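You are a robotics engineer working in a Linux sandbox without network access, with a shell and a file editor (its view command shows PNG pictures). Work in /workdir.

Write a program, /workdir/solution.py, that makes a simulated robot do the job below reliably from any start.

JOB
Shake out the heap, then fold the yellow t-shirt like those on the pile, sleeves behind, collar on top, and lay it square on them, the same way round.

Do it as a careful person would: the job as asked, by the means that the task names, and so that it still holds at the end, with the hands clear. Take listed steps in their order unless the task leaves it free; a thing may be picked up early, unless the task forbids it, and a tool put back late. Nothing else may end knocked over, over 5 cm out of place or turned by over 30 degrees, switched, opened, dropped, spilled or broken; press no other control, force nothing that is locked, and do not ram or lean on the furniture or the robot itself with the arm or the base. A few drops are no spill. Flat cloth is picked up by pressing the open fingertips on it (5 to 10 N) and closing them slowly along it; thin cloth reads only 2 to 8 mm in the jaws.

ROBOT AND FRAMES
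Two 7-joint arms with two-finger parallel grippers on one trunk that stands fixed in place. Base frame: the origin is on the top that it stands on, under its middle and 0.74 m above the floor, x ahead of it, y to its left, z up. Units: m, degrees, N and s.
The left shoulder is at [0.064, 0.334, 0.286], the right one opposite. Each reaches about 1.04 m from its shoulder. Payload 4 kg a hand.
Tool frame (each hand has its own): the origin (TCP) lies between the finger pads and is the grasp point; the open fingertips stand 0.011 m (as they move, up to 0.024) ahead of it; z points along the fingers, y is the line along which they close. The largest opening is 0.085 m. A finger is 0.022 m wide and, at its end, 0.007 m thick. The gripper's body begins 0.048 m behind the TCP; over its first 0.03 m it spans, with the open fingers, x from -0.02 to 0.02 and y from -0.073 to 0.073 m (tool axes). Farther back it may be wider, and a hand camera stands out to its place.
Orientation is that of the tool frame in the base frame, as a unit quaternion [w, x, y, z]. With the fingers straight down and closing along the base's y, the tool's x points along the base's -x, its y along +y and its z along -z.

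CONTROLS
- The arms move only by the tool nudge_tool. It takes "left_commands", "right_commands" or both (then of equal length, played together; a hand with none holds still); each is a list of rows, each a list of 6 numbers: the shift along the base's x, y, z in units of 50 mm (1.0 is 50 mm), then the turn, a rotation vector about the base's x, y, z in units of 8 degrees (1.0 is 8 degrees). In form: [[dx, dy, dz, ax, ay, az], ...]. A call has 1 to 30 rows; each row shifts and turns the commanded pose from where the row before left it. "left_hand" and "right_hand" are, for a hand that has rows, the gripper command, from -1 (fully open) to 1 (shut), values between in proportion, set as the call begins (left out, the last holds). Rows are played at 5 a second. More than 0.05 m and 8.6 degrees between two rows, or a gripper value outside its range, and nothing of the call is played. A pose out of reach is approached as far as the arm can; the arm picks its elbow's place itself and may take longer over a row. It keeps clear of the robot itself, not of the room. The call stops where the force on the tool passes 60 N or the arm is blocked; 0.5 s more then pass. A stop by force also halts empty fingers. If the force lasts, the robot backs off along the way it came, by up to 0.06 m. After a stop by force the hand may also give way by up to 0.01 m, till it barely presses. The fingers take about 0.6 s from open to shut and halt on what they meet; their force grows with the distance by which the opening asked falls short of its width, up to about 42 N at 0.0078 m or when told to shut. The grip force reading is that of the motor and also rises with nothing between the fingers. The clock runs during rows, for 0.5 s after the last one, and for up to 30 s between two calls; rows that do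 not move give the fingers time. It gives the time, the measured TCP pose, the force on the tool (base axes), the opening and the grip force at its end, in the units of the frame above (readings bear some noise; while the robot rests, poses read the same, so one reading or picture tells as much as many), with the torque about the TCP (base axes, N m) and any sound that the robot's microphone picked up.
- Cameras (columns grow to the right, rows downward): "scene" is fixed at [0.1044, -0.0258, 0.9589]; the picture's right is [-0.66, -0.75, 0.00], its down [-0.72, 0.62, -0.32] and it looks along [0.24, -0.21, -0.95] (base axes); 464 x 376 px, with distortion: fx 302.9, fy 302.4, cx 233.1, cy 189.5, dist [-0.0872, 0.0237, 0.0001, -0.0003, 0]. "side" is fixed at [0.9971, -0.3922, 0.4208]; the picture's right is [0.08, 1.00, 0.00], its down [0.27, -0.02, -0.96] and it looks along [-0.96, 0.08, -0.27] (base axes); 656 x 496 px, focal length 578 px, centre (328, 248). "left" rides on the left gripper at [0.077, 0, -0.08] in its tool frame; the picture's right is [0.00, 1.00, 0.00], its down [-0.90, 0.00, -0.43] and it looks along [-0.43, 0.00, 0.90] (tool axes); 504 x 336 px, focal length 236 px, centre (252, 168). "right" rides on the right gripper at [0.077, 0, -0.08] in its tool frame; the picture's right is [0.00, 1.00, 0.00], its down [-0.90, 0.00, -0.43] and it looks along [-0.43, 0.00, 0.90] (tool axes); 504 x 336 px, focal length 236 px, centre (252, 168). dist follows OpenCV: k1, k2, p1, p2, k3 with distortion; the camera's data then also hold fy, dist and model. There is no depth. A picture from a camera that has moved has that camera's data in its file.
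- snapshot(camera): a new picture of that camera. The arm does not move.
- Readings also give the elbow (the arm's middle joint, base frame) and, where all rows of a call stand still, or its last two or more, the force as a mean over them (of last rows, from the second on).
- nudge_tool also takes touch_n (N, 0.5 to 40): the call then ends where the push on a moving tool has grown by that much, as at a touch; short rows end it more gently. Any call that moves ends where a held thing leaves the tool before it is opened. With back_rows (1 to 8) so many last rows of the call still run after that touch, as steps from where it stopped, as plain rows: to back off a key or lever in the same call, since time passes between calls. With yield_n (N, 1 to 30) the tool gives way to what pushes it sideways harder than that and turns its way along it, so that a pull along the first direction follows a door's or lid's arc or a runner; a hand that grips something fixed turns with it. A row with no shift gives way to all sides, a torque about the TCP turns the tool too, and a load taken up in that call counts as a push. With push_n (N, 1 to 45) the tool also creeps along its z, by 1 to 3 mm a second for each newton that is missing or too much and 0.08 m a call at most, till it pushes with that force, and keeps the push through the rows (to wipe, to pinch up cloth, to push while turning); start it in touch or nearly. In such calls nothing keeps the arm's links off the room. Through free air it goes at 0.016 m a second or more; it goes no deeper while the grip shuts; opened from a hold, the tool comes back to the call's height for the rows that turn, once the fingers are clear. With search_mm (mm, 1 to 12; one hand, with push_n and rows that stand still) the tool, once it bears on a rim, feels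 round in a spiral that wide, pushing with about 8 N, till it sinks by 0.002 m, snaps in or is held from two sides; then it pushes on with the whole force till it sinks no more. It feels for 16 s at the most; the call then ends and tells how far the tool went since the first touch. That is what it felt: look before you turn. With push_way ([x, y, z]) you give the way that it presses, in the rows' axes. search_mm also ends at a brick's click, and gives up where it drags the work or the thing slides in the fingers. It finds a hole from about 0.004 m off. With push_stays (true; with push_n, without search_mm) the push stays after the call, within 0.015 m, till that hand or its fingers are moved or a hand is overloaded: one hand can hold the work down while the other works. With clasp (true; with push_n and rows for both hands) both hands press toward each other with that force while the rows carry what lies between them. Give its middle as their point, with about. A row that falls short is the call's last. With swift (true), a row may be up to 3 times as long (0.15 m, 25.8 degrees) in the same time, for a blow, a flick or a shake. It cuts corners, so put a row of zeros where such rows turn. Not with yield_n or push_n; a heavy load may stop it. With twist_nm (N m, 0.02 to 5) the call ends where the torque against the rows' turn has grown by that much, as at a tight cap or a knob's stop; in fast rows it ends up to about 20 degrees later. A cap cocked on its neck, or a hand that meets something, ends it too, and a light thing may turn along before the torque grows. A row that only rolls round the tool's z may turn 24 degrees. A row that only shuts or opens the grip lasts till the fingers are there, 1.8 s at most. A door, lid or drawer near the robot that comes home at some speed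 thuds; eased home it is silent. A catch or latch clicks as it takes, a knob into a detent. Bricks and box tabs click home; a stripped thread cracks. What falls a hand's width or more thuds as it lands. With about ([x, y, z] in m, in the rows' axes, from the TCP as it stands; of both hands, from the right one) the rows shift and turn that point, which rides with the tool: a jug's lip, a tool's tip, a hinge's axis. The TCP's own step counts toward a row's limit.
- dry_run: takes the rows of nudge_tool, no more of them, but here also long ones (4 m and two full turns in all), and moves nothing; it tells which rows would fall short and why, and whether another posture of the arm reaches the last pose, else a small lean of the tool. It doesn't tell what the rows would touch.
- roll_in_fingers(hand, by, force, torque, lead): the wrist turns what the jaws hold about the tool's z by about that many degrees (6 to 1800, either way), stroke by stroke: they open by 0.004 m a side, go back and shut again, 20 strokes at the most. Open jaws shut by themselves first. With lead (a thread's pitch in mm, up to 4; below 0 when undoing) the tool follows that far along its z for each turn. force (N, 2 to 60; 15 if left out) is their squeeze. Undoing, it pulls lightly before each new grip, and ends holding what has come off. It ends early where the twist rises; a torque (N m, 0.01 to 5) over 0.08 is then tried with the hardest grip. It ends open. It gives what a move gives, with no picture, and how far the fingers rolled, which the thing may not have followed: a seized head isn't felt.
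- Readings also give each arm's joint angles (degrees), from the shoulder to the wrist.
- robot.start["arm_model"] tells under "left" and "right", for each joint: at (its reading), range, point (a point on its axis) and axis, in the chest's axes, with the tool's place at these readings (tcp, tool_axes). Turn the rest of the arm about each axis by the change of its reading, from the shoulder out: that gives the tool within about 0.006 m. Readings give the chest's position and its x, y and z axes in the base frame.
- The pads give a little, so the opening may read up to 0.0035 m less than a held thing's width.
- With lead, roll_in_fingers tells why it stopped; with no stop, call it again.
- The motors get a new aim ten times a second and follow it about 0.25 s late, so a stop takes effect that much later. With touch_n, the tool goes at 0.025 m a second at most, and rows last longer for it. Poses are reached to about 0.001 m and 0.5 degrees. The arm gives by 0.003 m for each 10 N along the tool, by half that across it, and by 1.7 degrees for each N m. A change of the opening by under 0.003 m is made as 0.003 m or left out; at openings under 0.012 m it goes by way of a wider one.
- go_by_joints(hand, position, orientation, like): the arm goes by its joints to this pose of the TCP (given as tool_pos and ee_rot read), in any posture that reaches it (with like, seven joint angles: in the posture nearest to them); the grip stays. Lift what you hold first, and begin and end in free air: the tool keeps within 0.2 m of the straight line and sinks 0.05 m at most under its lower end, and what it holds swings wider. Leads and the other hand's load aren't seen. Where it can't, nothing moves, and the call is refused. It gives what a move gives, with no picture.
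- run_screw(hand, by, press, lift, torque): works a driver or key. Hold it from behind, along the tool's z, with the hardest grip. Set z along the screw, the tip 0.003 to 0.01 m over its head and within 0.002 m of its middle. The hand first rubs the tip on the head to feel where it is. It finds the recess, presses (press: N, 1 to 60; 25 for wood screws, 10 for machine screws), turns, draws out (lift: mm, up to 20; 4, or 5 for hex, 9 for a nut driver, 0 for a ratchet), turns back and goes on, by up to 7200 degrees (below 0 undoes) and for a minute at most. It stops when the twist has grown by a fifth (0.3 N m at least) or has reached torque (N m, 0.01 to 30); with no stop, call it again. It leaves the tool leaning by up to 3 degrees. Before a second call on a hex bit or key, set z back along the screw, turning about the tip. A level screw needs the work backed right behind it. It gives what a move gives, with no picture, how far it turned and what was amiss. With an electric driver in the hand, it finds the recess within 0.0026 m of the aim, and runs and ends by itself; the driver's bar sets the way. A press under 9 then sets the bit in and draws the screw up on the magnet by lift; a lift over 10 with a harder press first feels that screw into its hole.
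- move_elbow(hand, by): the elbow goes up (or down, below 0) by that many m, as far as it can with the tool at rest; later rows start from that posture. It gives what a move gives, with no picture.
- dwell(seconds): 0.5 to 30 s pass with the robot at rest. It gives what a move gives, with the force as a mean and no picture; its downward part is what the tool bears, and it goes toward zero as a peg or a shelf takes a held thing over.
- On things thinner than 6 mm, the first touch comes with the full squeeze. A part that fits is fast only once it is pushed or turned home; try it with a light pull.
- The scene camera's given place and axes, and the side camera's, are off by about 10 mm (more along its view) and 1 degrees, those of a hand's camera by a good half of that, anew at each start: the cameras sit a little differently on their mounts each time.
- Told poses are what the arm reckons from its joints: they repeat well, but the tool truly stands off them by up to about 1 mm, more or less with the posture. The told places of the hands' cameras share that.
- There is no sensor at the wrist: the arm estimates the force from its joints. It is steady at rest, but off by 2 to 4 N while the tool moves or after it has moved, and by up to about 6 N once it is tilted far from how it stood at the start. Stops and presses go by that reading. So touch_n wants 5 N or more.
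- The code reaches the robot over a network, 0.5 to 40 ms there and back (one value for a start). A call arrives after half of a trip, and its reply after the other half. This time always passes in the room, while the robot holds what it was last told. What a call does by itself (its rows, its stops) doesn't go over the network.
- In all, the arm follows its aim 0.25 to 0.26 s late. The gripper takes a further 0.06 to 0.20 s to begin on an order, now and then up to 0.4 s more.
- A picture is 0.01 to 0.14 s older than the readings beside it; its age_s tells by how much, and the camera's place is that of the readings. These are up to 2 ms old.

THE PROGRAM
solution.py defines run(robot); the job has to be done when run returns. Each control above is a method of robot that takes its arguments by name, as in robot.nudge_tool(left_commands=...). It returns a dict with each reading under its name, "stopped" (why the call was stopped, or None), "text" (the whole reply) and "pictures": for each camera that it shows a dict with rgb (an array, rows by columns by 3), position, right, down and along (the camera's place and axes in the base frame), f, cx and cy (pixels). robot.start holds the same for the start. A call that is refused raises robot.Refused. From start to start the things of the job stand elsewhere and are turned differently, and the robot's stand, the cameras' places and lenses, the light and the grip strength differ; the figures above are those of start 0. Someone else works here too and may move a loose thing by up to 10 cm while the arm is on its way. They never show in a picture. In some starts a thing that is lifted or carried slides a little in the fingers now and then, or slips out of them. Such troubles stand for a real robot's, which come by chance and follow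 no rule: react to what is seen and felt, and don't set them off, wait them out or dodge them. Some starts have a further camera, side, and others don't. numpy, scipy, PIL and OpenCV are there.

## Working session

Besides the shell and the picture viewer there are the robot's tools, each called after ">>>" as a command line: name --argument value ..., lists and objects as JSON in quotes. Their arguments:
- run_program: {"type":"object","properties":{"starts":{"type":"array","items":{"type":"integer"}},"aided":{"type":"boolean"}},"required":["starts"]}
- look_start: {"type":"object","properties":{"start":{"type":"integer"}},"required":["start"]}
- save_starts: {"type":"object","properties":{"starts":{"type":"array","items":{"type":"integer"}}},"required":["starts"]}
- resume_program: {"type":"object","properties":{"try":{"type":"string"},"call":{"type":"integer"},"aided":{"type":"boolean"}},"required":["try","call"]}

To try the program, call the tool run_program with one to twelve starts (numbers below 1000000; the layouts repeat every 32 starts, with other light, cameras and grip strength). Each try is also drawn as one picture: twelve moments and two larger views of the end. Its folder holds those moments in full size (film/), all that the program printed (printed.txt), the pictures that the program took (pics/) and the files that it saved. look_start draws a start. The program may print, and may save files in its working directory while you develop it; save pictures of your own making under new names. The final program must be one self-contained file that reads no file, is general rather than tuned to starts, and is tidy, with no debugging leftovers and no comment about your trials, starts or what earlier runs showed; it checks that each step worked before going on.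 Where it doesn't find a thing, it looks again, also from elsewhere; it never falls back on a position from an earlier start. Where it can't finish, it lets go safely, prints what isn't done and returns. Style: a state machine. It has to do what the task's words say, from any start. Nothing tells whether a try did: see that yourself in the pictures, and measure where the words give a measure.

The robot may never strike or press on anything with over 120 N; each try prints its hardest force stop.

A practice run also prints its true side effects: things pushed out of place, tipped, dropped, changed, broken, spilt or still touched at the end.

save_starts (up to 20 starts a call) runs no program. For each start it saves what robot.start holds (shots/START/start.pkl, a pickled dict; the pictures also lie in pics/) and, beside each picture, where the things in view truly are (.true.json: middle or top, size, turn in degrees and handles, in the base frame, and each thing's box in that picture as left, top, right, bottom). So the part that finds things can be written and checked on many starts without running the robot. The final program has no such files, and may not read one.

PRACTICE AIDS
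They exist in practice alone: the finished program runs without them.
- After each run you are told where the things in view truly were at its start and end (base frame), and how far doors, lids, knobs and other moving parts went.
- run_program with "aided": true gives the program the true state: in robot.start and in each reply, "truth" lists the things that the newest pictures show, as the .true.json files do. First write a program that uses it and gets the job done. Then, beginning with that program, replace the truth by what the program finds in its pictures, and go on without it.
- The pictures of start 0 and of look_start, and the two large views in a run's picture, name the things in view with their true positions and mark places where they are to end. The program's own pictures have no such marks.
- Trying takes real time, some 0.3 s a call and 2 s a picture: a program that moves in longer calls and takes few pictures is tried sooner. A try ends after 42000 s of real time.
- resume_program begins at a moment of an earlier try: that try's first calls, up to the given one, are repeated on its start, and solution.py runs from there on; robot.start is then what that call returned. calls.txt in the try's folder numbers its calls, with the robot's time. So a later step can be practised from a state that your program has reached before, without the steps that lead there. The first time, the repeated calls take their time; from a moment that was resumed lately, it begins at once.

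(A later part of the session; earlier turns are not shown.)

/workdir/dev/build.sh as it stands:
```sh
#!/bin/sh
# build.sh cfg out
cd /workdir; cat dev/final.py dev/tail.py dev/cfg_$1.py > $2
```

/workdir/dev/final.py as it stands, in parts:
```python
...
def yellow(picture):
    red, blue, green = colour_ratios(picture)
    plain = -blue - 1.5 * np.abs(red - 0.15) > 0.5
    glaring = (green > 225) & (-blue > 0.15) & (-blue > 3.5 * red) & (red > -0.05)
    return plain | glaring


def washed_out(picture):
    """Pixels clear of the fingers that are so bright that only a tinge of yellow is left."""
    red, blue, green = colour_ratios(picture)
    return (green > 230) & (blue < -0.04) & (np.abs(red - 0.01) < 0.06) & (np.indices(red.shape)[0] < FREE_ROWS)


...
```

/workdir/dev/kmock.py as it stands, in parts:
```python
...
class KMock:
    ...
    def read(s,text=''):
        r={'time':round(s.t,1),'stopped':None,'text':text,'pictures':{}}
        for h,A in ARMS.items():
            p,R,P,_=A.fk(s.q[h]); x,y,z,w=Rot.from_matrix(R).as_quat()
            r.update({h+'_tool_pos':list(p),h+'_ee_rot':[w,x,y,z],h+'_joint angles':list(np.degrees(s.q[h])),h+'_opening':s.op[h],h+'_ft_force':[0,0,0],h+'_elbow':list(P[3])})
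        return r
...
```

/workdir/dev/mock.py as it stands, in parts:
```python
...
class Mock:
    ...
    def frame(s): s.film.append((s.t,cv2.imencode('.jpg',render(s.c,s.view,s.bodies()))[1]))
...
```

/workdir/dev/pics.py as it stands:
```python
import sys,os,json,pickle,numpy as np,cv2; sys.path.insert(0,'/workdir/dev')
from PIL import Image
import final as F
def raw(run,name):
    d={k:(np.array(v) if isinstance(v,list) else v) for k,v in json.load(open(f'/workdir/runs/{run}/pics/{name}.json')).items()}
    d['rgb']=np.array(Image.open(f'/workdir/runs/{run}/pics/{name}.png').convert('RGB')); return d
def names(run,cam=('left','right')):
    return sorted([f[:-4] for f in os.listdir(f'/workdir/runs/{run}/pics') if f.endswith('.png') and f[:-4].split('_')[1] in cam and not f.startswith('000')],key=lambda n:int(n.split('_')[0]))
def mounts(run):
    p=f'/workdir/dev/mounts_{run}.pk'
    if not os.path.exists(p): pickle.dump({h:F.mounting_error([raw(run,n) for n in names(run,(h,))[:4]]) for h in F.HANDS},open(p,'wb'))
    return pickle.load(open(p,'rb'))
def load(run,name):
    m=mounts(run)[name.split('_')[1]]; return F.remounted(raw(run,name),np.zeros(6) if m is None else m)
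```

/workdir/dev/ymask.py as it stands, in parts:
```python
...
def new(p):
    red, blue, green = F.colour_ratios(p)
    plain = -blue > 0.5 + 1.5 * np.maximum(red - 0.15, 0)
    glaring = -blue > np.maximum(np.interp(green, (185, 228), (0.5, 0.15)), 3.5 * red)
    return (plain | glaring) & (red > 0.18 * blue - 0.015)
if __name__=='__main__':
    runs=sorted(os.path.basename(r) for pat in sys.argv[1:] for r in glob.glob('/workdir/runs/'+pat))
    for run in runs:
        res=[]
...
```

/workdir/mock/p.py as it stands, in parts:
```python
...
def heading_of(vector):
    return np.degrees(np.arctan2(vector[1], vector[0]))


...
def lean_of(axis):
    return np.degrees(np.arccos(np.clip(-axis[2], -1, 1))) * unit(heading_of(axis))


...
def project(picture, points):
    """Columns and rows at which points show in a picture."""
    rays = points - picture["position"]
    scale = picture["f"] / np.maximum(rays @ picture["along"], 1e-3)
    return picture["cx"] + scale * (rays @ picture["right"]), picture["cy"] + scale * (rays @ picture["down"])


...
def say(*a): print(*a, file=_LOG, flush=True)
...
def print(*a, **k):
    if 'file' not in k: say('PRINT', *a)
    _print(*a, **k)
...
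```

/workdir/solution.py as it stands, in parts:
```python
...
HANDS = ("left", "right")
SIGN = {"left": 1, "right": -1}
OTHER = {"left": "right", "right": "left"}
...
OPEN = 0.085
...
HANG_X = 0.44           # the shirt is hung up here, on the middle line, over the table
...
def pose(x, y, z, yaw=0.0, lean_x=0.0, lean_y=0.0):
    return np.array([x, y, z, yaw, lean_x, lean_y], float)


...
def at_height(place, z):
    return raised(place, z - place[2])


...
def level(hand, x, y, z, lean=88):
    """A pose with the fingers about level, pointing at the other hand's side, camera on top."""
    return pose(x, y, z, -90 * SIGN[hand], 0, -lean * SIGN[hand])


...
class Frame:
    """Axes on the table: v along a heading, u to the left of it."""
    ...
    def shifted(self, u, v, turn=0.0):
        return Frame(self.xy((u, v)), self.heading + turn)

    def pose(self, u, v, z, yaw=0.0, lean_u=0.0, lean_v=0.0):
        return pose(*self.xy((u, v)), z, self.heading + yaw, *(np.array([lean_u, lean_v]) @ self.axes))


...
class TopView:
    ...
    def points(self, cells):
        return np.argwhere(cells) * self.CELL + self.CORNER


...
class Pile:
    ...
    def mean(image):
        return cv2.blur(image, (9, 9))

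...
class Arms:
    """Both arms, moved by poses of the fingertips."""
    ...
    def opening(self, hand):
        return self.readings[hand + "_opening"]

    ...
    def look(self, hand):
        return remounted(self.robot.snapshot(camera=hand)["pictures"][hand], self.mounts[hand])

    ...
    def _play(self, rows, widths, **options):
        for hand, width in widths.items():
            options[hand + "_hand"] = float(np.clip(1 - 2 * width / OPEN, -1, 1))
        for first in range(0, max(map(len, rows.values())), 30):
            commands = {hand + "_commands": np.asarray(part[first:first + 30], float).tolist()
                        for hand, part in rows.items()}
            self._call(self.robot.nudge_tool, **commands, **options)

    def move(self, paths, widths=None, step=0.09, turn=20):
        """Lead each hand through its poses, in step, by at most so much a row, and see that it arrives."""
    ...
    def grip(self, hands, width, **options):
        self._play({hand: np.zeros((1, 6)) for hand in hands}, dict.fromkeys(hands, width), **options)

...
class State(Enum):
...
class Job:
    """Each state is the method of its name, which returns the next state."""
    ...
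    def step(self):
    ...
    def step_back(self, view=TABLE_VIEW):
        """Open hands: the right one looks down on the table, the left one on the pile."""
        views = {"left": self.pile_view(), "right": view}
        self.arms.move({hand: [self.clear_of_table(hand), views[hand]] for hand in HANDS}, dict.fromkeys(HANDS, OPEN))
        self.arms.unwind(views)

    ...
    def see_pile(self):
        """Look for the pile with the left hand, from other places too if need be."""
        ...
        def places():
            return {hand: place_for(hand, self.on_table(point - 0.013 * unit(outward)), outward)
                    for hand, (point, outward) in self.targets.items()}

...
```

View /workdir/view/a.png

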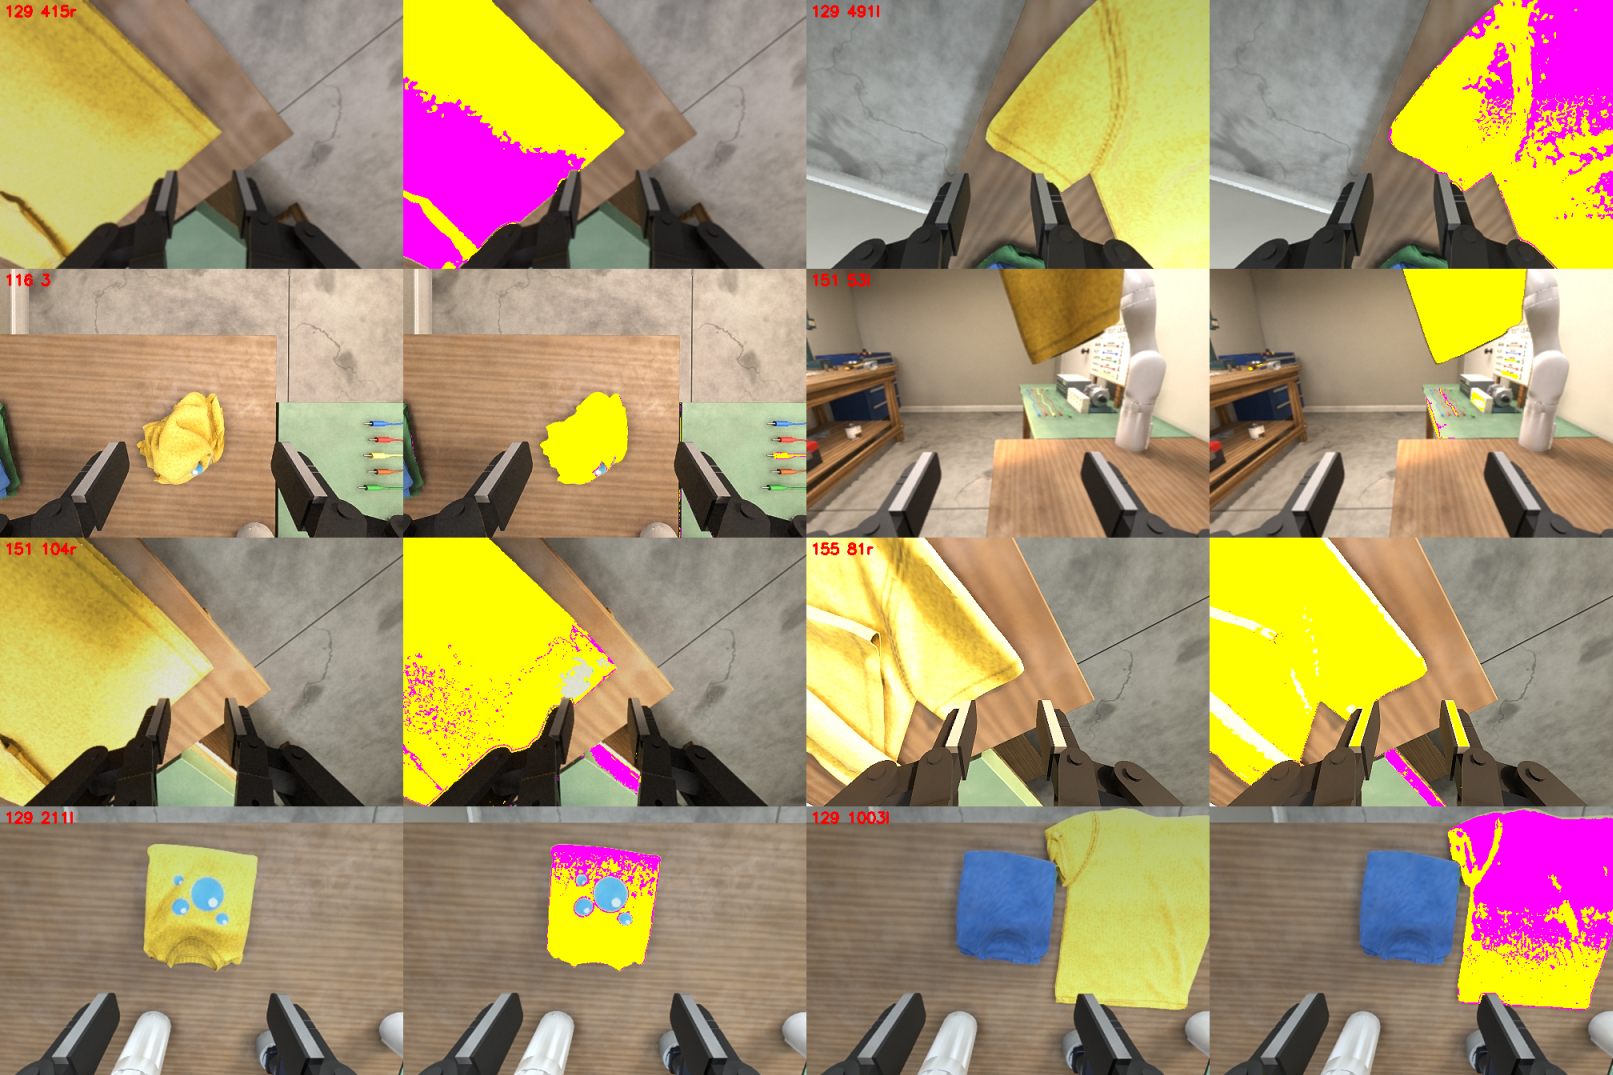

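```bash
cd /workdir/dev; python3 - <<'EOF'
s=open('final.py').read()
a=s.index("    plain = -blue - 1.5 * np.abs(red - 0.15) > 0.5"); b=s.index("def washed_out")
s=s[:a]+'''    plain = -blue > 0.5 + 1.5 * np.maximum(red - 0.15, 0)
    glaring = -blue > np.maximum(np.interp(green, (185, 228), (0.5, 0.15)), 3.5 * red)
    return (plain | glaring) & (red > 0.18 * blue - 0.015)


'''+s[b:]
open('final.py','w').write(s)
EOF
cd ../runs; for r in 029*; do echo "== $r: $(tr '\n' '|' < $r/printed.txt | cut -c1-900)"; done; ls 029_start133; sed -n 1,5p 029_start133/calls.txt | cut -c1-400
```

```text
== 029_start128: LAND: a hand did not get where it was sent.|TAKE_TIPS: a hand did not get where it was sent.|The shirt lies folded on the pile.|
== 029_start129: INSPECT: the front with the collar is not on top.|LAY_OUT: the laid shirt shows no known outline.|DRAPE: a hand did not get where it was sent.|TAKE_HEM: a hand did not get where it was sent.|INSPECT: its edges are off those of the pile.|TAKE_HEM: a hand did not get where it was sent.|TAKE_HEM: a hand did not get where it was sent.|TAKE_HEM: a hand did not get where it was sent.|TAKE_HEM: a hand did not get where it was sent.|While letting go: a hand did not get where it was sent.|While letting go: a move was stopped (stopped in row 3 (right hand): the held thing left the tool; the commanded pose is now the measured one).|Not done: the shirt is not neatly folded on the pile; the time is up (LAND).|
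== 029_start131: The shirt lies folded on the pile.|
== 029_start133: INSPECT: its edges are off those of the pile.|LAY_OUT: the laid shirt shows no known outline.|TAKE_HEM: a hand did not get where it was sent.|The shirt lies folded on the pile.|
== 029_start138: The shirt lies folded on the pile.|
== 029_start139: The shirt lies folded on the pile.|
== 029_start141: The shirt lies folded on the pile.|
== 029_start142: FOLD_HALF: a move was stopped (stopped in row 1 (left hand): the arm was blocked (arm near the other arm); the commanded pose is now the measured one).|RECOVER: a hand did not get where it was sent.|The shirt lies folded on the pile.|
== 029_start147: The shirt lies folded on the pile.|
== 029_start151: The shirt lies folded on the pile.|
== 029_start155: The shirt lies folded on the pile.|
== 029_start156: The shirt lies folded on the pile.|
calls.txt
film
film.png
pics
printed.txt
solution.py
1 1.2 s nudge_tool
2 3.8 s nudge_tool
3 3.9 s snapshot
4 3.9 s snapshot
5 6.8 s nudge_tool
```

```bash
cd /workdir/dev; cat > seq.py <<'EOF'
"""seq.py run from to : calls with the fingertip pose at each picture"""
from pics import *
from scipy.spatial.transform import Rotation as R
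run,a,b=sys.argv[1],int(sys.argv[2]),int(sys.argv[3])
def tip(p):
    cam=np.array([p['right'],p['down'],p['along']]).T; loc=np.array([[0,1,0],[-0.903,0,-0.43],[-0.43,0,0.903]]).T
    T=cam@np.linalg.inv(loc); pos=p['position']-T@np.array([0.077,0,-0.08]); axis=T[:,2]; lean=F.lean_of(axis)
    yaw=F.heading_of(R.from_rotvec([lean[1],-lean[0],0],degrees=True).inv().apply(T[:,0]))
    return np.round(pos+0.024*axis,3).tolist(), round(yaw), np.round(lean).astype(int).tolist()
N={int(n.split('_')[0]):n for n in names(run)}
out=[];t0=0
for l in open(f'/workdir/runs/{run}/calls.txt'):
    w=l.split(); k=int(w[0]); t=float(w[1])
    if a<=k<=b:
        if w[3]=='snapshot':
            n=N.get(k)
            out.append(f'\n  {k} t{t} {n} {tip(raw(run,n)) if n else ""}\n')
        else: out.append(f'{k}:{w[3][:5]}({t-t0:.1f}) ')
    t0=t
print(''.join(out).replace('\n\n','\n'))
EOF
python3 seq.py 029_start133 180 330 | cut -c1-260
```

```text
180:nudge(3.6) 181:nudge(2.2) 
  182 t285.9 182_right ([0.523, 0.228, 0.277], 87, [-3, 27])
183:nudge(2.5) 184:nudge(3.3) 185:nudge(5.5) 186:nudge(3.3) 187:nudge(2.3) 188:nudge(1.1) 
  189 t303.9 189_right ([0.519, 0.228, 0.278], 87, [-3, 27])
190:nudge(1.0) 
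  191 t304.9 None 
192:dwell(1.1) 
  193 t306.1 193_right ([0.316, 0.238, 0.514], 87, [-3, 33])
194:dwell(1.1) 
  195 t307.2 195_right ([0.516, 0.23, 0.28], 87, [-2, 27])
196:nudge(0.8) 
  197 t308.0 None 
198:nudge(1.1) 
  199 t309.2 None 
200:nudge(1.8) 201:nudge(3.0) 202:nudge(1.7) 203:nudge(2.3) 204:nudge(2.1) 
  205 t320.1 205_left ([0.345, 0.318, 0.335], 0, [11, 0])
206:dwell(1.1) 
  207 t321.3 None 
208:dwell(1.1) 
  209 t322.4 None 
210:nudge(1.6) 
  211 t324.0 211_right ([0.379, -0.13, 0.445], 0, [5, 0])
212:nudge(0.9) 
  213 t325.0 None 
214:nudge(2.8) 215:nudge(2.3) 216:nudge(2.2) 217:nudge(2.5) 218:nudge(1.3) 
  219 t336.2 None 
220:nudge(0.9) 
  221 t337.1 None 
222:dwell(1.1) 
  223 t338.3 223_right ([0.439, -0.171, 0.279], 90, [0, 98])
224:dwell(1.1) 
  225 t339.4 225_right ([0.439, -0.17, 0.24], 90, [0, 98])
226:dwell(1.2) 
  227 t340.6 227_right ([0.439, -0.17, 0.24], 90, [0, 98])
228:nudge(0.8) 
  229 t341.4 229_right ([0.439, -0.17, 0.24], 90, [0, 98])
230:nudge(1.7) 
  231 t343.2 231_right ([0.509, -0.17, 0.255], 90, [-1, 98])
232:nudge(2.8) 233:nudge(2.5) 234:nudge(1.5) 235:nudge(2.5) 236:nudge(2.1) 
  237 t354.6 None 
238:dwell(1.2) 
  239 t355.8 None 
240:dwell(1.2) 
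  241 t357.0 None 
242:nudge(1.5) 
  243 t358.6 None 
244:nudge(1.7) 
  245 t360.3 None 
246:nudge(1.9) 247:nudge(2.7) 248:nudge(2.0) 249:nudge(3.6) 250:nudge(3.5) 251:nudge(1.2) 252:nudge(4.5) 253:go_by(1.9) 
  254 t381.6 254_right ([0.439, -0.17, 0.278], 90, [0, 98])
255:dwell(1.6) 256:move_(3.7) 257:nudge(1.0) 258:nudge(3.9) 259:move_(1.7) 260:nudge(3.0) 261:nudge(1.4) 
  262 t397.9 None 
263:dwell(1.2) 
  264 t399.1 None 
265:nudge(0.8) 
  266 t399.9 None 
267:nudge(1.0) 
  268 t400.9 None 
269:nudge(2.0) 270:nudge(5.6) 271:nudge(1.6) 272:nudge(2.3) 273:nudge(2.2) 
  274 t414.6 None 
275:dwell(1.1) 
  276 t415.8 276_left ([0.44, 0.17, 0.28], -90, [0, -98])
277:dwell(1.1) 
  278 t417.0 278_left ([0.44, 0.17, 0.28], -90, [0, -98])
279:dwell(1.1) 
  280 t418.1 280_left ([0.509, 0.169, 0.294], -90, [0, -98])
281:dwell(1.2) 
  282 t419.3 282_left ([0.369, 0.169, 0.266], -90, [0, -98])
283:dwell(1.2) 
  284 t420.5 None 
285:nudge(1.5) 
  286 t422.0 None 
287:nudge(1.8) 
  288 t423.8 None 
289:nudge(2.0) 290:nudge(6.3) 291:nudge(2.7) 292:nudge(2.9) 293:nudge(3.5) 294:nudge(1.0) 295:nudge(3.9) 
  296 t446.1 None 
297:nudge(3.7) 
  298 t449.8 None 
299:nudge(1.2) 300:nudge(1.1) 301:nudge(1.2) 302:nudge(2.8) 303:nudge(3.5) 304:nudge(4.3) 305:nudge(1.9) 306:nudge(3.5) 
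  307 t469.3 307_right ([0.369, -0.171, 0.265], 89, [1, 98])
308:nudge(2.0) 309:nudge(3.1) 310:nudge(0.7) 311:move_(0.9) 
  312 t476.0 None 
  313 t476.1 313_left ([0.439, 0.17, 0.28], -90, [0, -98])
314:nudge(0.8) 315:nudge(1.3) 316:dwell(1.6) 317:move_(0.8) 318:nudge(1.9) 319:nudge(1.1) 320:nudge(2.9) 321:move_(3.2) 322:go_by(2.7) 323:go_by(3.4) 
  324 t495.9 324_left ([0.439, 0.17, 0.28], -90, [0, -98])
325:nudge(3.7) 326:nudge(2.5) 
  327 t502.1 None 
328:nudge(2.2) 329:nudge(5.0) 330:nudge(5.5) 
```

```bash
cd /workdir/dev; python3 - <<'EOF'
s=open('seq.py').read()
s=s.replace("N={int(n.split('_')[0]):n for n in names(run)}","N=dict(zip([int(l.split()[0]) for l in open(f'/workdir/runs/{run}/calls.txt') if 'snapshot' in l],names(run)))")
s=s.replace("""out.append(f'\\n  {k} t{t} {n} {tip(raw(run,n)) if n else ""}\\n')""","""out.append(f'\\n  {k} t{t} {n} {tip(raw(run,n)) if n else ""} ') if abs(tip(raw(run,n))[2][1])<80 else out.append('o')""")
open('seq.py','w').write(s)
EOF
python3 seq.py 029_start133 286 350 | cut -c1-330; python3 seq.py 029_start128 140 330 | cut -c1-330
```

```text
o287:nudge(1.8) o289:nudge(2.0) 290:nudge(6.3) 291:nudge(2.7) 292:nudge(2.9) 293:nudge(3.5) 294:nudge(1.0) 295:nudge(3.9) 
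  296 t446.1 337_right ([0.379, -0.13, 0.444], 0, [5, 0]) 297:nudge(3.7) 
  298 t449.8 339_right ([0.504, -0.237, 0.081], 56, [-1, 0]) 299:nudge(1.2) 300:nudge(1.1) 301:nudge(1.2) 302:nudge(2.8) 303:nudge(3.5) 304:nudge(4.3) 305:nudge(1.9) 306:nudge(3.5) 
  307 t469.3 349_right ([0.378, -0.129, 0.445], 0, [5, 0]) 308:nudge(2.0) 309:nudge(3.1) 310:nudge(0.7) 311:move_(0.9) 
  312 t476.0 354_left ([0.47, 0.03, 0.084], -45, [-1, -2]) 
  313 t476.1 355_right ([0.492, -0.306, 0.08], 47, [-1, -1]) 314:nudge(0.8) 315:nudge(1.3) 316:dwell(1.6) 317:move_(0.8) 318:nudge(1.9) 319:nudge(1.1) 320:nudge(2.9) 321:move_(3.2) 322:go_by(2.7) 323:go_by(3.4) 
  324 t495.9 367_right ([0.38, -0.13, 0.444], 0, [5, 0]) 325:nudge(3.7) 326:nudge(2.5) 
  327 t502.1 370_left ([0.318, -0.141, 0.26], -90, [0, -1]) 328:nudge(2.2) 329:nudge(5.0) 330:nudge(5.5) 331:nudge(4.0) 332:nudge(2.6) 333:nudge(1.8) o335:nudge(0.7) o337:nudge(0.8) o339:dwell(1.2) o341:nudge(0.8) o343:nudge(1.0) o345:nudge(1.6) 346:nudge(1.4) 347:nudge(1.8) 348:nudge(2.3) 349:nudge(2.1) o
140:nudge(1.1) 141:nudge(2.5) 142:nudge(0.9) 143:nudge(3.1) 144:nudge(2.6) 145:nudge(0.8) 146:dwell(1.5) 147:move_(2.7) 148:move_(0.8) 149:nudge(1.4) 150:nudge(1.2) 151:nudge(3.9) 152:move_(3.5) 153:move_(4.5) 154:nudge(3.1) 155:nudge(1.9) o157:dwell(1.1) o159:nudge(1.5) o161:nudge(1.7) o163:nudge(2.4) 164:nudge(5.5) 165:nudge(1
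  192 t298.6 225_right ([0.38, -0.129, 0.445], 0, [5, 0]) 193:nudge(1.2) 194:nudge(3.4) 195:nudge(0.7) 196:dwell(1.6) 197:move_(0.8) 198:nudge(1.0) 199:nudge(0.7) 200:nudge(1.3) 201:nudge(2.0) 202:move_(2.2) 203:go_by(2.4) 
  204 t315.9 238_right ([0.379, -0.129, 0.445], 0, [5, 0]) 205:nudge(3.6) 206:nudge(2.3) 
  207 t321.8 242_left ([0.329, -0.105, 0.26], -90, [0, 1]) 208:nudge(2.2) 209:nudge(5.0) 210:nudge(5.5) 211:nudge(5.2) 212:nudge(3.6) 213:nudge(1.2) o215:nudge(0.7) o217:nudge(0.7) o219:dwell(1.2) o221:nudge(0.7) o223:nudge(0.9) o225:nudge(2.0) 226:nudge(2.7) 227:nudge(1.7) 228:nudge(1.7) 229:nudge(2.0) o231:dwell(1.1) o233:dwel
  285 t422.4 325_right ([0.38, -0.129, 0.444], 0, [5, 0]) 286:nudge(2.4) 
  287 t424.8 327_right ([0.465, -0.176, 0.08], 68, [-1, -1]) 288:nudge(1.9) 289:nudge(1.1) 290:nudge(1.1) 291:nudge(3.0) 292:nudge(3.6) 293:nudge(4.2) 294:nudge(1.1) 295:nudge(3.6) 
  296 t444.4 337_right ([0.379, -0.128, 0.445], 0, [5, 0]) 297:nudge(1.2) 298:nudge(3.0) 
  299 t448.6 340_left ([0.389, 0.051, 0.08], -28, [0, -1]) 
  300 t448.6 341_right ([0.481, -0.257, 0.081], 62, [0, -1]) 301:nudge(1.3) 302:nudge(1.2) 303:nudge(5.5) 304:nudge(3.0) 305:nudge(1.5) 306:nudge(4.3) 307:nudge(1.7) 308:nudge(1.5) 309:nudge(3.3) 
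  310 t471.9 352_left ([0.355, 0.315, 0.335], 0, [11, 0]) 
  311 t472.0 353_right ([0.38, -0.129, 0.444], 0, [5, 0]) 312:nudge(2.8) 313:nudge(1.7) 314:nudge(1.1) 315:nudge(1.1) 316:nudge(2.2) 317:nudge(1.1) 318:nudge(2.1) 319:nudge(3.3) 320:go_by(2.9) 
  321 t490.3 363_right ([0.379, -0.129, 0.445], 0, [5, 0]) 322:nudge(3.2) 323:nudge(1.7) 324:nudge(1.1) 325:nudge(1.1) 326:nudge(2.5) 327:nudge(1.1) 328:nudge(2.1) 329:nudge(3.1) 330:go_by(3.2) 
```

```bash
cd /workdir/dev; python3 seq.py 029_start129 170 1000 | sed -E 's/[0-9]+:nudge/n/g; s/[0-9]+:dwell\([0-9.]+\)/d/g' | cut -c1-250
```

```text
n(2.9) n(1.1) n(3.2) n(3.1) 174:move_(1.2) 175:go_by(7.4) 176:go_by(3.5) 
  177 t280.9 211_left ([0.354, 0.205, 0.336], 0, [11, 0]) d n(0.7) n(1.6) n(1.5) 
  182 t286.2 216_left ([0.353, 0.204, 0.337], 0, [11, 0]) 
  183 t286.3 217_right ([0.38, -0.131, 0.445], 0, [5, 0]) n(3.6) n(2.3) 
  186 t292.2 220_left ([0.369, 0.237, 0.259], -90, [1, -1]) n(0.8) 
  188 t293.0 222_left ([0.337, 0.232, 0.26], -90, [1, 0]) n(2.1) n(3.0) n(2.1) n(4.1) n(2.2) n(1.9) on(1.5) od on(0.8) on(1.7) on(2.0) n(2.1) n(1.6) n(1.7) n(2.2) od on(1.5) on(1.1) on(1.9) n(2.8) n(1.5) n(1.8) n(2.1) od od od od on(0.9) on(1.2) on(2
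  241 t361.6 279_right ([0.38, -0.13, 0.444], 0, [5, 0]) d 243:move_(2.7) n(1.0) n(4.4) 246:move_(2.0) n(3.1) n(2.2) od on(1.1) on(1.1) on(2.2) n(1.4) n(1.6) n(1.6) n(2.1) od od od od on(0.7) on(1.0) on(1.8) n(2.6) n(3.3) n(2.9) n(3.6) n(1.1) n(4.7) 
  281 t417.2 322_right ([0.379, -0.132, 0.445], 0, [5, 0]) n(2.4) 
  283 t419.6 324_right ([0.489, -0.152, 0.08], 72, [-1, -1]) n(1.2) n(1.1) n(1.1) n(2.9) n(3.6) n(3.7) n(1.1) n(3.7) 
  292 t438.1 333_right ([0.38, -0.13, 0.445], 0, [5, 0]) n(1.2) n(3.3) 295:move_(0.8) 
  296 t443.5 338_left ([0.439, 0.067, 0.08], -34, [-1, -1]) 
  297 t443.5 339_right ([0.5, -0.258, 0.081], 56, [-1, -1]) n(1.2) n(1.1) n(5.5) n(3.2) n(0.7) n(1.5) n(0.7) n(0.7) n(3.1) d 308:move_(1.8) n(1.1) n(1.2) n(2.5) 312:move_(3.6) n(3.7) n(1.2) on(0.9) od on(0.7) on(1.0) on(2.1) n(1.3) n(2.0) n(1.5) n(2.
  349 t519.5 394_right ([0.38, -0.131, 0.445], 0, [5, 0]) n(1.0) n(3.6) 352:move_(0.8) 
  353 t524.9 398_left ([0.477, 0.055, 0.08], -52, [1, -1]) 
  354 t525.0 399_right ([0.214, -0.363, 0.08], 10, [-18, -3]) n(1.9) n(1.1) n(1.1) n(3.1) n(2.8) n(3.7) n(1.1) n(2.7) 
  363 t542.5 409_right ([0.379, -0.131, 0.446], 0, [5, 0]) n(1.3) n(3.0) n(1.4) 367:move_(1.0) 
  368 t549.2 414_left ([0.462, 0.029, 0.086], -44, [-2, -1]) 
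  369 t549.2 415_right ([0.483, -0.309, 0.081], 47, [-1, 0]) n(1.0) n(0.7) d 373:move_(1.0) n(0.9) n(1.1) n(3.1) 377:move_(2.1) 378:go_by(2.7) 379:go_by(1.9) 
  380 t565.2 426_right ([0.38, -0.131, 0.444], 0, [5, 0]) n(3.8) n(1.6) 
  383 t570.6 429_left ([0.307, -0.147, 0.259], -90, [-1, 1]) n(1.2) n(5.0) n(5.5) n(3.2) n(3.0) n(1.1) on(0.7) on(0.8) od on(0.8) on(0.9) on(2.0) n(2.6) n(2.0) n(1.6) n(2.0) od od od od on(0.9) on(0.9) on(2.0) n(2.5) n(1.6) n(2.5) n(2.3) od on(1.5) o
  439 t650.6 488_right ([0.38, -0.131, 0.445], 0, [5, 0]) n(1.7) n(2.3) 
  442 t654.6 491_left ([0.528, -0.052, 0.079], -66, [-1, 0]) 
  443 t654.7 492_right ([0.198, -0.363, 0.079], -4, [-21, 2]) n(1.2) n(1.1) n(1.1) n(3.0) n(2.9) n(4.2) n(1.2) n(2.4) 
  452 t671.9 502_right ([0.38, -0.131, 0.444], 0, [5, 0]) n(1.7) n(3.2) 
  455 t676.8 505_left ([0.463, -0.001, 0.079], -46, [1, 1]) 
  456 t676.9 506_right ([0.46, -0.329, 0.08], 44, [0, -1]) n(1.9) n(1.7) n(5.5) n(2.2) n(2.2) n(4.3) n(1.7) n(2.3) n(4.3) 466:go_by(2.4) 467:go_by(1.8) 
  468 t707.2 519_left ([0.354, 0.205, 0.336], 0, [11, 0]) 
  469 t707.4 520_right ([0.38, -0.131, 0.445], 0, [5, 0]) n(3.4) 
  471 t710.8 522_left ([0.532, 0.099, 0.081], -19, [-1, 1]) 
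  472 t710.8 523_right ([0.519, -0.312, 0.081], 11, [0, 1]) n(1.2) n(1.1) n(1.3) n(2.5) n(3.6) n(3.6) n(1.4) n(2.6) 
  481 t728.1 532_right ([0.38, -0.132, 0.445], 0, [5, 0]) n(1.9) n(3.1) 
  484 t733.1 535_left ([0.482, 0.022, 0.08], -43, [1, 1]) 
  485 t733.2 536_right ([0.496, -0.306, 0.08], 47, [-1, 0]) n(1.9) n(1.8) n(5.5) n(2.1) n(2.3) n(4.3) n(1.1) n(1.6) n(4.2) 495:go_by(2.3) 
  496 t760.3 548_left ([0.353, 0.205, 0.335], 0, [11, 0]) 
  497 t760.4 549_right ([0.38, -0.131, 0.445], 0, [5, 0]) n(2.6) n(0.9) n(1.1) n(1.1) n(3.0) n(1.4) n(2.0) n(2.7) 506:go_by(2.3) 
  507 t777.5 559_right ([0.38, -0.13, 0.444], 0, [5, 0]) n(3.0) n(1.8) n(1.1) n(1.1) n(3.2) n(0.9) n(1.5) n(1.9) 
  516 t792.1 569_right ([0.379, -0.131, 0.445], 0, [5, 0]) n(2.4) n(0.9) n(1.1) n(5.5) n(1.4) n(1.3) n(1.0) n(3.4) 525:move_(1.6) 526:go_by(5.5) 
  527 t816.2 580_left ([0.354, 0.205, 0.336], 0, [11, 0]) 
  528 t816.4 581_right ([0.38, -0.131, 0.371], 0, [7, 0]) n(3.5) n(1.7) n(1.1) n(5.5) n(1.5) n(3.1) n(2.9) 536:move_(1.8) d 
  538 t839.1 592_right ([0.328, 0.125, 0.507], 85, [-2, 24]) n(3.7) 
  540 t842.8 594_right ([0.525, 0.111, 0.273], 85, [-2, 24]) 541:move_(2.4) n(3.7) n(1.1) n(2.5) n(2.4) 546:move_(1.0) 547:go_by(7.4) 548:go_by(2.8) 
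  549 t866.1 603_left ([0.354, 0.206, 0.335], 0, [11, 0]) d n(0.7) n(1.7) n(1.6) 
  554 t871.7 608_left ([0.354, 0.206, 0.336], 0, [11, 0]) 
  555 t871.8 609_right ([0.38, -0.131, 0.445], 0, [5, 0]) n(3.6) n(2.2) 
  558 t877.7 613_left ([0.371, 0.224, 0.259], -90, [-1, 0]) n(0.7) 
  560 t878.4 615_left ([0.333, 0.222, 0.259], -90, [1, 1]) n(2.9) n(3.0) n(5.6) n(4.3) n(2.9) n(1.9) on(0.8) on(0.7) od on(1.6) on(1.7) on(2.0) n(3.7) n(1.5) n(2.3) n(2.1) od od on(0.8) on(1.7) on(2.2) n(2.8) n(2.2) n(2.3) n(2.1) od od on(1.5) on(1.0
  613 t959.3 669_right ([0.379, -0.13, 0.445], 0, [5, 0]) n(2.6) 
  615 t962.0 671_right ([0.503, -0.236, 0.08], 66, [-1, 0]) n(1.1) n(1.1) n(1.2) n(1.9) n(2.9) n(4.3) n(1.9) n(3.5) 
  624 t979.9 681_right ([0.38, -0.13, 0.445], 0, [5, 0]) n(1.2) n(2.9) 627:move_(0.8) 
  628 t984.9 685_left ([0.445, 0.047, 0.079], -36, [-1, 0]) 
  629 t984.9 686_right ([0.495, -0.276, 0.08], 53, [-1, 0]) n(1.9) n(1.8) n(5.5) n(1.1) n(0.9) d 636:move_(0.8) n(1.1) n(1.5) n(2.5) 640:move_(3.2) n(3.0) n(1.2) on(0.7) od on(0.8) on(1.7) on(1.8) n(1.8) n(2.5) n(2.5) n(1.5) od od od od od on(0.8) on
  679 t1052.7 737_right ([0.38, -0.13, 0.444], 0, [5, 0]) n(2.6) 
  681 t1055.3 739_right ([0.521, -0.212, 0.079], 62, [-1, 1]) n(1.2) n(1.1) n(1.1) n(2.8) n(3.5) n(4.3) n(2.1) n(4.3) 
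  690 t1075.8 748_right ([0.38, -0.132, 0.444], 0, [5, 0]) n(1.7) n(2.8) 693:move_(0.8) 
  694 t1081.2 753_left ([0.448, 0.043, 0.08], -38, [-1, -1]) 
  695 t1081.2 754_right ([0.488, -0.285, 0.08], 52, [-1, 0]) n(1.2) n(1.1) n(5.5) n(0.8) n(1.6) d 702:move_(0.8) n(0.9) n(1.4) n(2.5) 706:move_(3.3) n(3.1) n(1.2) on(0.9) od od on(0.9) on(1.6) on(1.6) n(2.0) n(1.8) n(1.5) n(2.1) od od od on(0.7) on(1
  743 t1146.6 803_right ([0.38, -0.131, 0.445], 0, [5, 0]) n(3.2) 
  745 t1149.8 805_right ([0.49, -0.228, 0.081], 58, [0, -1]) n(1.2) n(1.1) n(1.1) n(2.0) n(3.6) n(4.2) n(1.9) n(4.2) 
  754 t1169.2 814_right ([0.38, -0.131, 0.444], 0, [5, 0]) n(1.4) n(3.6) 757:move_(0.8) 
  758 t1175.0 818_left ([0.45, 0.04, 0.08], -39, [1, 0]) 
  759 t1175.1 819_right ([0.484, -0.29, 0.08], 51, [0, -1]) n(1.3) n(1.1) n(2.0) n(0.9) n(1.0) d 766:move_(0.9) n(1.1) n(1.4) n(2.5) 770:move_(3.2) n(3.8) n(1.4) on(1.5) od on(0.8) on(1.1) on(2.4) n(1.5) n(1.8) n(1.5) n(1.6) od od od od od on(0.8) on
  809 t1237.0 870_right ([0.38, -0.13, 0.446], 0, [5, 0]) n(2.7) 
  811 t1239.7 872_right ([0.49, -0.237, 0.079], 58, [-1, 0]) n(1.3) n(1.2) n(1.1) n(2.0) n(2.8) n(3.6) n(1.0) n(3.4) 
  820 t1256.2 881_right ([0.38, -0.13, 0.445], 0, [5, 0]) n(1.2) n(3.4) 823:move_(0.8) 
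  824 t1261.7 885_left ([0.461, 0.035, 0.08], -40, [1, -1]) 
  825 t1261.7 886_right ([0.487, -0.294, 0.08], 50, [1, -1]) n(1.5) n(1.3) n(1.2) n(5.5) n(1.5) n(0.7) d 833:move_(0.9) n(1.1) n(0.9) n(2.5) 837:move_(3.2) n(3.1) n(1.2) on(0.9) od on(1.0) on(1.0) on(1.6) n(1.8) n(2.1) n(1.7) n(3.9) n(0.8) n(3.3) 856
  859 t1315.1 921_right ([0.381, -0.131, 0.444], 0, [5, 0]) n(3.6) n(1.8) 
  862 t1320.6 924_left ([0.375, -0.045, 0.259], -90, [0, 1]) n(1.0) n(4.4) n(2.2) n(3.8) n(3.6) n(1.1) od od on(0.7) on(1.0) on(2.0) n(5.6) n(1.7) n(2.3) n(2.1) od on(1.5) on(1.1) on(1.9) n(2.7) n(1.4) n(2.3) n(2.1) od od on(1.5) on(1.7) on(2.1) n(2.
  911 t1394.9 974_right ([0.379, -0.131, 0.445], 0, [5, 0]) n(1.9) n(3.1) 
  914 t1400.0 977_left ([0.525, -0.039, 0.08], -72, [0, 1]) 
  915 t1400.0 978_right ([0.204, -0.362, 0.08], -10, [-21, 4]) n(1.9) n(1.1) n(2.0) n(3.0) n(2.8) n(4.3) n(1.1) n(2.3) 
  924 t1418.6 988_right ([0.379, -0.131, 0.445], 0, [5, 0]) n(1.0) n(2.3) 
  927 t1421.9 991_left ([0.478, -0.006, 0.08], -49, [-1, 0]) 
  928 t1422.0 992_right ([0.457, -0.336, 0.08], 41, [-1, 0]) n(1.3) n(1.1) n(5.5) n(2.9) n(1.7) n(4.3) n(0.9) n(1.5) n(3.7) 938:go_by(2.3) 
  939 t1447.3 1003_left ([0.354, 0.205, 0.336], 0, [11, 0]) 
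  940 t1447.4 1004_right ([0.381, -0.131, 0.445], 0, [5, 0]) n(2.0) n(1.7) n(1.1) n(1.1) n(2.8) n(1.1) n(2.1) n(2.1) 
  949 t1461.5 1013_right ([0.38, -0.13, 0.445], 0, [5, 0]) n(3.0) n(1.6) n(1.1) n(1.6) n(3.1) n(1.3) n(1.4) n(2.7) 
  958 t1477.3 1022_right ([0.381, -0.131, 0.444], 0, [5, 0]) n(3.1) n(1.1) n(1.1) n(5.5) n(1.3) n(1.1) n(1.0) n(2.8) 967:move_(1.7) 968:go_by(5.6) 
  969 t1501.7 1034_left ([0.353, 0.205, 0.336], 0, [11, 0]) 
  970 t1501.8 1035_right ([0.38, -0.131, 0.37], 0, [7, 0]) n(3.5) n(1.7) n(1.3) n(5.5) n(0.9) n(3.9) n(1.2) 
```

```bash
cd /workdir/dev; python3 seq.py 029_start128 100 195 | sed -E 's/[0-9]+:dwell\([0-9.]+\)/d/g' | cut -c1-250;  python3 seq.py 029_start142 120 195 | sed -E 's/[0-9]+:dwell\([0-9.]+\)/d/g' | cut -c1-350; cat cfg_exp.py | head -80
```

```text
100:go_by(2.4) 101:go_by(2.2) 
  102 t140.9 122_left ([0.356, 0.313, 0.336], 0, [11, 0]) 
  103 t141.0 123_right ([0.38, -0.129, 0.445], 0, [5, 0]) 104:nudge(2.2) 105:nudge(1.0) 106:nudge(1.1) 107:nudge(1.1) 108:nudge(2.2) 109:nudge(1.1) 110:nudge(1.3) 111:nudge(3.2) 112:go_by(2.9) 
  113 t157.1 135_right ([0.379, -0.129, 0.445], 0, [5, 0]) 114:nudge(3.2) 115:nudge(0.9) 116:nudge(1.1) 117:nudge(1.1) 118:nudge(3.2) 119:nudge(1.1) 120:nudge(2.0) 121:nudge(3.1) 122:go_by(2.3) 123:go_by(2.6) 
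  124 t177.7 148_right ([0.379, -0.129, 0.445], 0, [5, 0]) 125:nudge(2.4) 126:nudge(0.9) 127:nudge(1.1) 128:nudge(5.5) 129:nudge(1.3) 130:nudge(1.1) 131:nudge(1.0) 132:nudge(2.6) 133:move_(2.4) 134:go_by(6.5) 
  135 t202.5 161_left ([0.356, 0.314, 0.336], 0, [11, 0]) 
  136 t202.6 162_right ([0.38, -0.129, 0.37], 0, [7, 0]) 137:nudge(3.4) 138:move_(1.5) 139:nudge(1.1) 140:nudge(1.1) 141:nudge(2.5) 142:nudge(0.9) 143:nudge(3.1) 144:nudge(2.6) 145:nudge(0.8) d 147:move_(2.7) 148:move_(0.8) 149:nudge(1.4) 150:nudge(1
  192 t298.6 225_right ([0.38, -0.129, 0.445], 0, [5, 0]) 193:nudge(1.2) 194:nudge(3.4) 195:nudge(0.7) 

  120 t188.2 146_right ([0.381, -0.13, 0.444], 0, [5, 0]) 121:nudge(3.1) 122:nudge(1.0) 123:nudge(1.1) 124:nudge(5.5) 125:nudge(1.2) 126:nudge(0.9) 127:nudge(1.0) 128:nudge(2.8) 129:move_(1.6) 130:go_by(5.8) 
  131 t212.3 159_left ([0.313, 0.31, 0.336], 0, [11, 0]) 
  132 t212.4 160_right ([0.381, -0.128, 0.37], 0, [7, 0]) 133:nudge(3.8) 134:nudge(1.7) 135:nudge(1.1) 136:nudge(2.4) 137:nudge(0.9) 138:nudge(1.3) 139:nudge(2.3) 140:nudge(1.2) 141:nudge(2.8) 142:go_by(2.3) 
  143 t232.2 172_left ([0.312, 0.31, 0.336], 0, [11, 0]) 
  144 t232.4 173_right ([0.38, -0.129, 0.369], 0, [7, 0]) 145:nudge(3.8) 146:nudge(1.0) 147:nudge(1.1) 148:nudge(5.5) 149:nudge(1.5) 150:nudge(3.5) 151:nudge(3.3) 152:move_(1.8) d 
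  154 t255.5 185_right ([0.267, 0.247, 0.515], 70, [5, 27]) 155:nudge(3.8) 
  156 t259.3 187_right ([0.454, 0.18, 0.281], 70, [4, 24]) 157:move_(3.2) 158:nudge(3.7) 159:nudge(1.2) 160:nudge(0.9) 161:nudge(0.7) d 163:nudge(1.3) 164:nudge(0.7) d 166:nudge(0.7) 167:go_by(6.9) 168:nudge(0.9) 169:go_by(4.4) 170:nudge(1.2) 171:nudge(2.4) 172:go_by(3.1) 173:nudge(0.9) 
  174 t294.7 207_left ([0.312, 0.31, 0.335], 0, [11, 0]) 175:nudge(0.9) 
  176 t295.6 209_left ([0.313, 0.311, 0.335], 0, [11, 0]) 
KEY={0: 0.1044, 1: 0.0175, 2: 0.0923, 3: -0.0944, 4: 0.0666, 5: 0.0393, 6: 0.079, 7: 0.1107}
PILES=[(0.375, 0.314, 0), (0.373, 0.204, -6), (0.344, 0.289, -18), (0.37, 0.315, 3), (0.359, 0.261, -12), (0.366, 0.319, -3), (0.284, 0.364, 14), (0.312, 0.324, 9), (0.349, 0.23, 3), (0.329, 0.34, -2), (0.29, 0.334, 29), (0.296, 0.205, 7), (0.391, 0.222, 7), (0.325, 0.294, 1), (0.332, 0.31, -20), (0.302, 0.21, 3), (0.298, 0.267, -14), (0.309, 0.288, 4), (0.378, 0.231, 9), (0.307, 0.212, -10), (0.276, 0.348, 10), (0.28, 0.27, 1), (0.395, 0.256, 6), (0.275, 0.369, 7), (0.319, 0.283, -16), (0.382, 0.244, 8), (0.324, 0.311, -8), (0.29, 0.347, -5), (0.302, 0.247, 29), (0.391, 0.285, 3), (0.353, 0.326, 13), (0.291, 0.279, -19)]

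def WATCH(state, k): return False
def HALT(job): return True
def J(a, h): return [round(v) for v in a.readings[h + '_joint angles']]
def flip(job):
    a = job.arms
    a.move({'right': [pose(0.45, -0.35, 0.4)]})
    a.move({'left': [pose(0.25, 0.0, 0.3), pose(0.16, -0.114, 0.2, 1, -12, -35)]})
    print('fold end', J(a, 'left'))
    a.by_joints('left', pose(0.15, -0.114, 0.17, 1, -12, -35), like=[16, 41, -64, 132, -110, -25, 49]); print('set', J(a, 'left'))
def SETUP(job):
    a = job.arms
    n = min(KEY, key=lambda k: abs(KEY[k] - a.robot.start['pictures']['scene']['position'][0]))
    job.step_back(); print(n, 'view', J(a, 'left'), J(a, 'right'))
    if n in (0, 1):
        for x, y in ((0.32, 0.25), (0.41, 0.36), (0.3, 0.2)) if n == 0 else ():
            job.pile = Pile(Frame((x, y), 0), np.array([0.215, 0.244]))
            flip(job); t = a.time
            try: job.step_back()
            except Setback as e: print('SETBACK', e)
            print('after', J(a, 'left'), np.round(a.pose('left'), 2).tolist(), 'dt', a.time - t)
        if n == 1:
            for k, path in enumerate(([level('left', HANG_X, 0, 0.59), level('left', HANG_X, 0.15, 0.57), level('left', HANG_X, 0.17, 0.28, 98)], [pose(0.45, 0.05, 0.3, 100), pose(0.48, 0, 0.15, 114, -6, -6)])):
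                flip(job); a.move({'left': [pose(0.3, 0.249, 0.336, 0, 11)]}); print('flipped', J(a, 'left'))
                if k == 0: a.move({'right': [level('right', HANG_X, -0.17, 0.28, 98)]})
                try: a.move({'left': path})
                except Setback as e: print('SETBACK', e)
                print('stuck', J(a, 'left')); t = a.time
                job.setbacks = 2
                try: print(job.recover())
                except Setback as e: print('SETBACK', e)
                print('after', J(a, 'left'), J(a, 'right'), np.round(a.pose('left'), 2).tolist(), 'dt', a.time - t)
        return
    Arms.expect_hold = lambda *a: None; Pile.moved = lambda *a: None; Arms.look = lambda *a: None
    Job.hem_on_pile = lambda s: (0, 0, 0.213)
    order = [27, 10, 23, 31, 28, 14, 24, 16, 20, 6, 26, 21, 11, 15, 17, 7, 9, 2, 13, 19, 30, 8, 0, 1, 3, 4, 5, 12, 18, 22, 25, 29]
    for i in ([14, 27, 31], [23, 24, 14], [16, 26, 20], [6, 9, 2], [13, 17, 14], [27, 31, 21])[n - 2]:
        x, y, h = PILES[i]; job.pile = Pile(Frame((x, y), h), np.array([0.215, 0.244])); job.slant = -0.002; job.landing = -0.025 if i in (10, 28) else -0.041
        grip = Frame((0.49, -0.08), -4); job.state = State.TAKE_SHOULDERS; say('PILE', i)
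        try:
            job.step_back(job.STRIP_VIEW)
            a.hover({k: p[0] for k, p in job.by_shoulders(grip, [(0, 0.05, 0)]).items()}, 0.05, job.by_shoulders(grip, [(0, 0.22, 30)]))
            a.grip(HANDS, 0.004)
            job.carry(grip, [(-0.05, 0.15, 60), (-0.11, 0.3, 80), (-0.14, 0.42, 90), (-0.14, CARRY_HEIGHT, 90)])
            job.state = State.LAND; job.land(); j4 = J(a, 'right')[3]
            job.state = State.FOLD_HALF; job.fold_half()
            job.state = State.INSPECT; job.step_back()
            print(i, 'ok j4', j4, J(a, 'left'))
        except Setback as e:
            print(i, 'SETBACK', job.state.name, e)
            a.move({k: [job.clear_of_table(k)] for k in HANDS})
```

```bash
cd /workdir/dev; cat > cfg_ghost.py <<'EOF'

KEY={0: 0.1044, 1: 0.0175, 2: 0.0923, 3: -0.0944, 4: 0.0666, 5: 0.0393, 6: 0.079, 7: 0.1107}
def WATCH(state, k): return False
def HALT(job): return True
def J(a, h): return [round(v) for v in a.readings[h + '_joint angles']]
G = {}
class FakeShirt:
    area = 0.1
    def __init__(s, *a): s.points = s.inner = G['blob']
    def fit(s, outline, line): return (0.004 if (outline[0, 0] < 0) == (G['tip'] == 'left') else 0.02), line.shifted(0, -0.03, G['rng'].uniform(-8, 8))
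    def bare_hem(s): return Frame((0.47, -0.13), G['rng'].uniform(-12, 14)) if G['job'].visits[State.TAKE_TIPS] else None
    def corner(s, near, *a): return near
    def shows_print(s, *a): return G['up']
def ghost_tail(s):
    arms, holder, seeker, rng = s.arms, s.holder, OTHER[s.holder], G['rng']
    top, eye = s.drop + 0.29, 0.28
    view = lambda x=0.0, z=0.0: level(seeker, HANG_X + x, 0.17 * SIGN[seeker], eye + z, lean=98)
    arms.move({holder: [level(holder, HANG_X, 0, top)], seeker: [view()]}, {seeker: OPEN})
    for x, z in ((0.07, 0.015), (-0.07, -0.015)): arms.move({seeker: [view(x, z)]}, step=0.075)
    length = rng.uniform(0.3, 0.42) if s.drop < 0.4 else rng.uniform(0.45, 0.53)
    return np.array([HANG_X + rng.uniform(-0.05, 0.05), rng.uniform(-0.04, 0.04), top - length])
def ghost():
    global Shirt
    Shirt = FakeShirt; Job.find_tail = ghost_tail; Arms.look = lambda *a: None; Job.see_pile = lambda s: s.pile
    Arms.holds = lambda s, h: s.opening(h) < 0.01
    Arms.touch = lambda s, h, p: s.move({h: [at_height(p, 0.075)]}, step=0.02, turn=8)
    def pinch(s, places, slack=None):
        s.move({h: [at_height(p, 0.017)] for h, p in places.items()}, step=0.035, turn=8); s.grip(places, 0)
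    Arms.pinch = pinch; grip = Arms.grip; Arms.grip = lambda s, h, w, **k: grip(s, h, w)
    Arms.shake = lambda s, hands, height, times=2: s._play({h: [[0, 0, -height / .05, 0, 0, 0], [0, 0, height / .05, 0, 0, 0]] * times for h in hands}, {}, swift=True)
def SETUP(job):
    a = job.arms
    n = min(KEY, key=lambda k: abs(KEY[k] - a.robot.start['pictures']['scene']['position'][0]))
    rng = G['rng'] = np.random.default_rng(n + SEED); G['job'] = job
    job.step_back(); heap = Shirt(a.look('right'), 0.05).points.mean(axis=0); pile = job.see_pile()
    # put the heap away on the far left
    a.move({'right': [pose(0.45, -0.35, 0.4)]}); a.move({'left': [pose(*heap, z, -90) for z in (0.26, 0.15, 0.05)]}, step=0.05); a.grip(['left'], 0)
    a.move({'left': [pose(*heap, 0.5, -90), pose(0.45, 0.3, 0.55, 0), pose(0.3, 0.72, 0.5, 40), pose(0.3, 0.72, 0.1, 40)]}); a.grip(['left'], OPEN)
    a.move({'left': [pose(0.3, 0.72, 0.4, 40)]})
    ghost(); job.heaped = False
    for k in range(ROUNDS):
        middle = pile.frame.origin if rng.random() < 0.5 else np.array([rng.uniform(0.28, 0.42), rng.uniform(-0.2, -0.03)])
        G['blob'] = middle + rng.uniform(-1, 1, (2000, 2)) * ((0.09, 0.09) if middle[1] > 0.1 else (0.15, 0.15))
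        job.state = State.SURVEY; job.visits.clear(); seq = []
        for _ in range(25):
            G['tip'] = rng.choice(HANDS); G['up'] = rng.random() < 0.3
            state = job.state; job.seen = []; say('STATE', state.name, 't', a.time)
            if state is State.LAY_OUT and not job.visits[State.TAKE_TIPS] and rng.random() < 0.3: G['tip'] = 'none'
            if G['tip'] == 'none': FakeShirt.fit, keep = (lambda s, o, l: (0.02, l)), FakeShirt.fit
            try: Job.step(job)
            except AttributeError as e: job.state = None
            if G['tip'] == 'none': FakeShirt.fit = keep
            seq.append('%s %d/%d' % (state.name[:6] + state.name[-1], J(a, 'left')[0], J(a, 'right')[0]))
            if job.state is None: break
        print(k, np.round(middle, 2), ' '.join(seq))
    job.state = State.DONE
SEED, ROUNDS = 0, 3
EOF
sh build.sh ghost solution.py; python3 -m py_compile ../solution.py && echo ok
```

```text
ok
```

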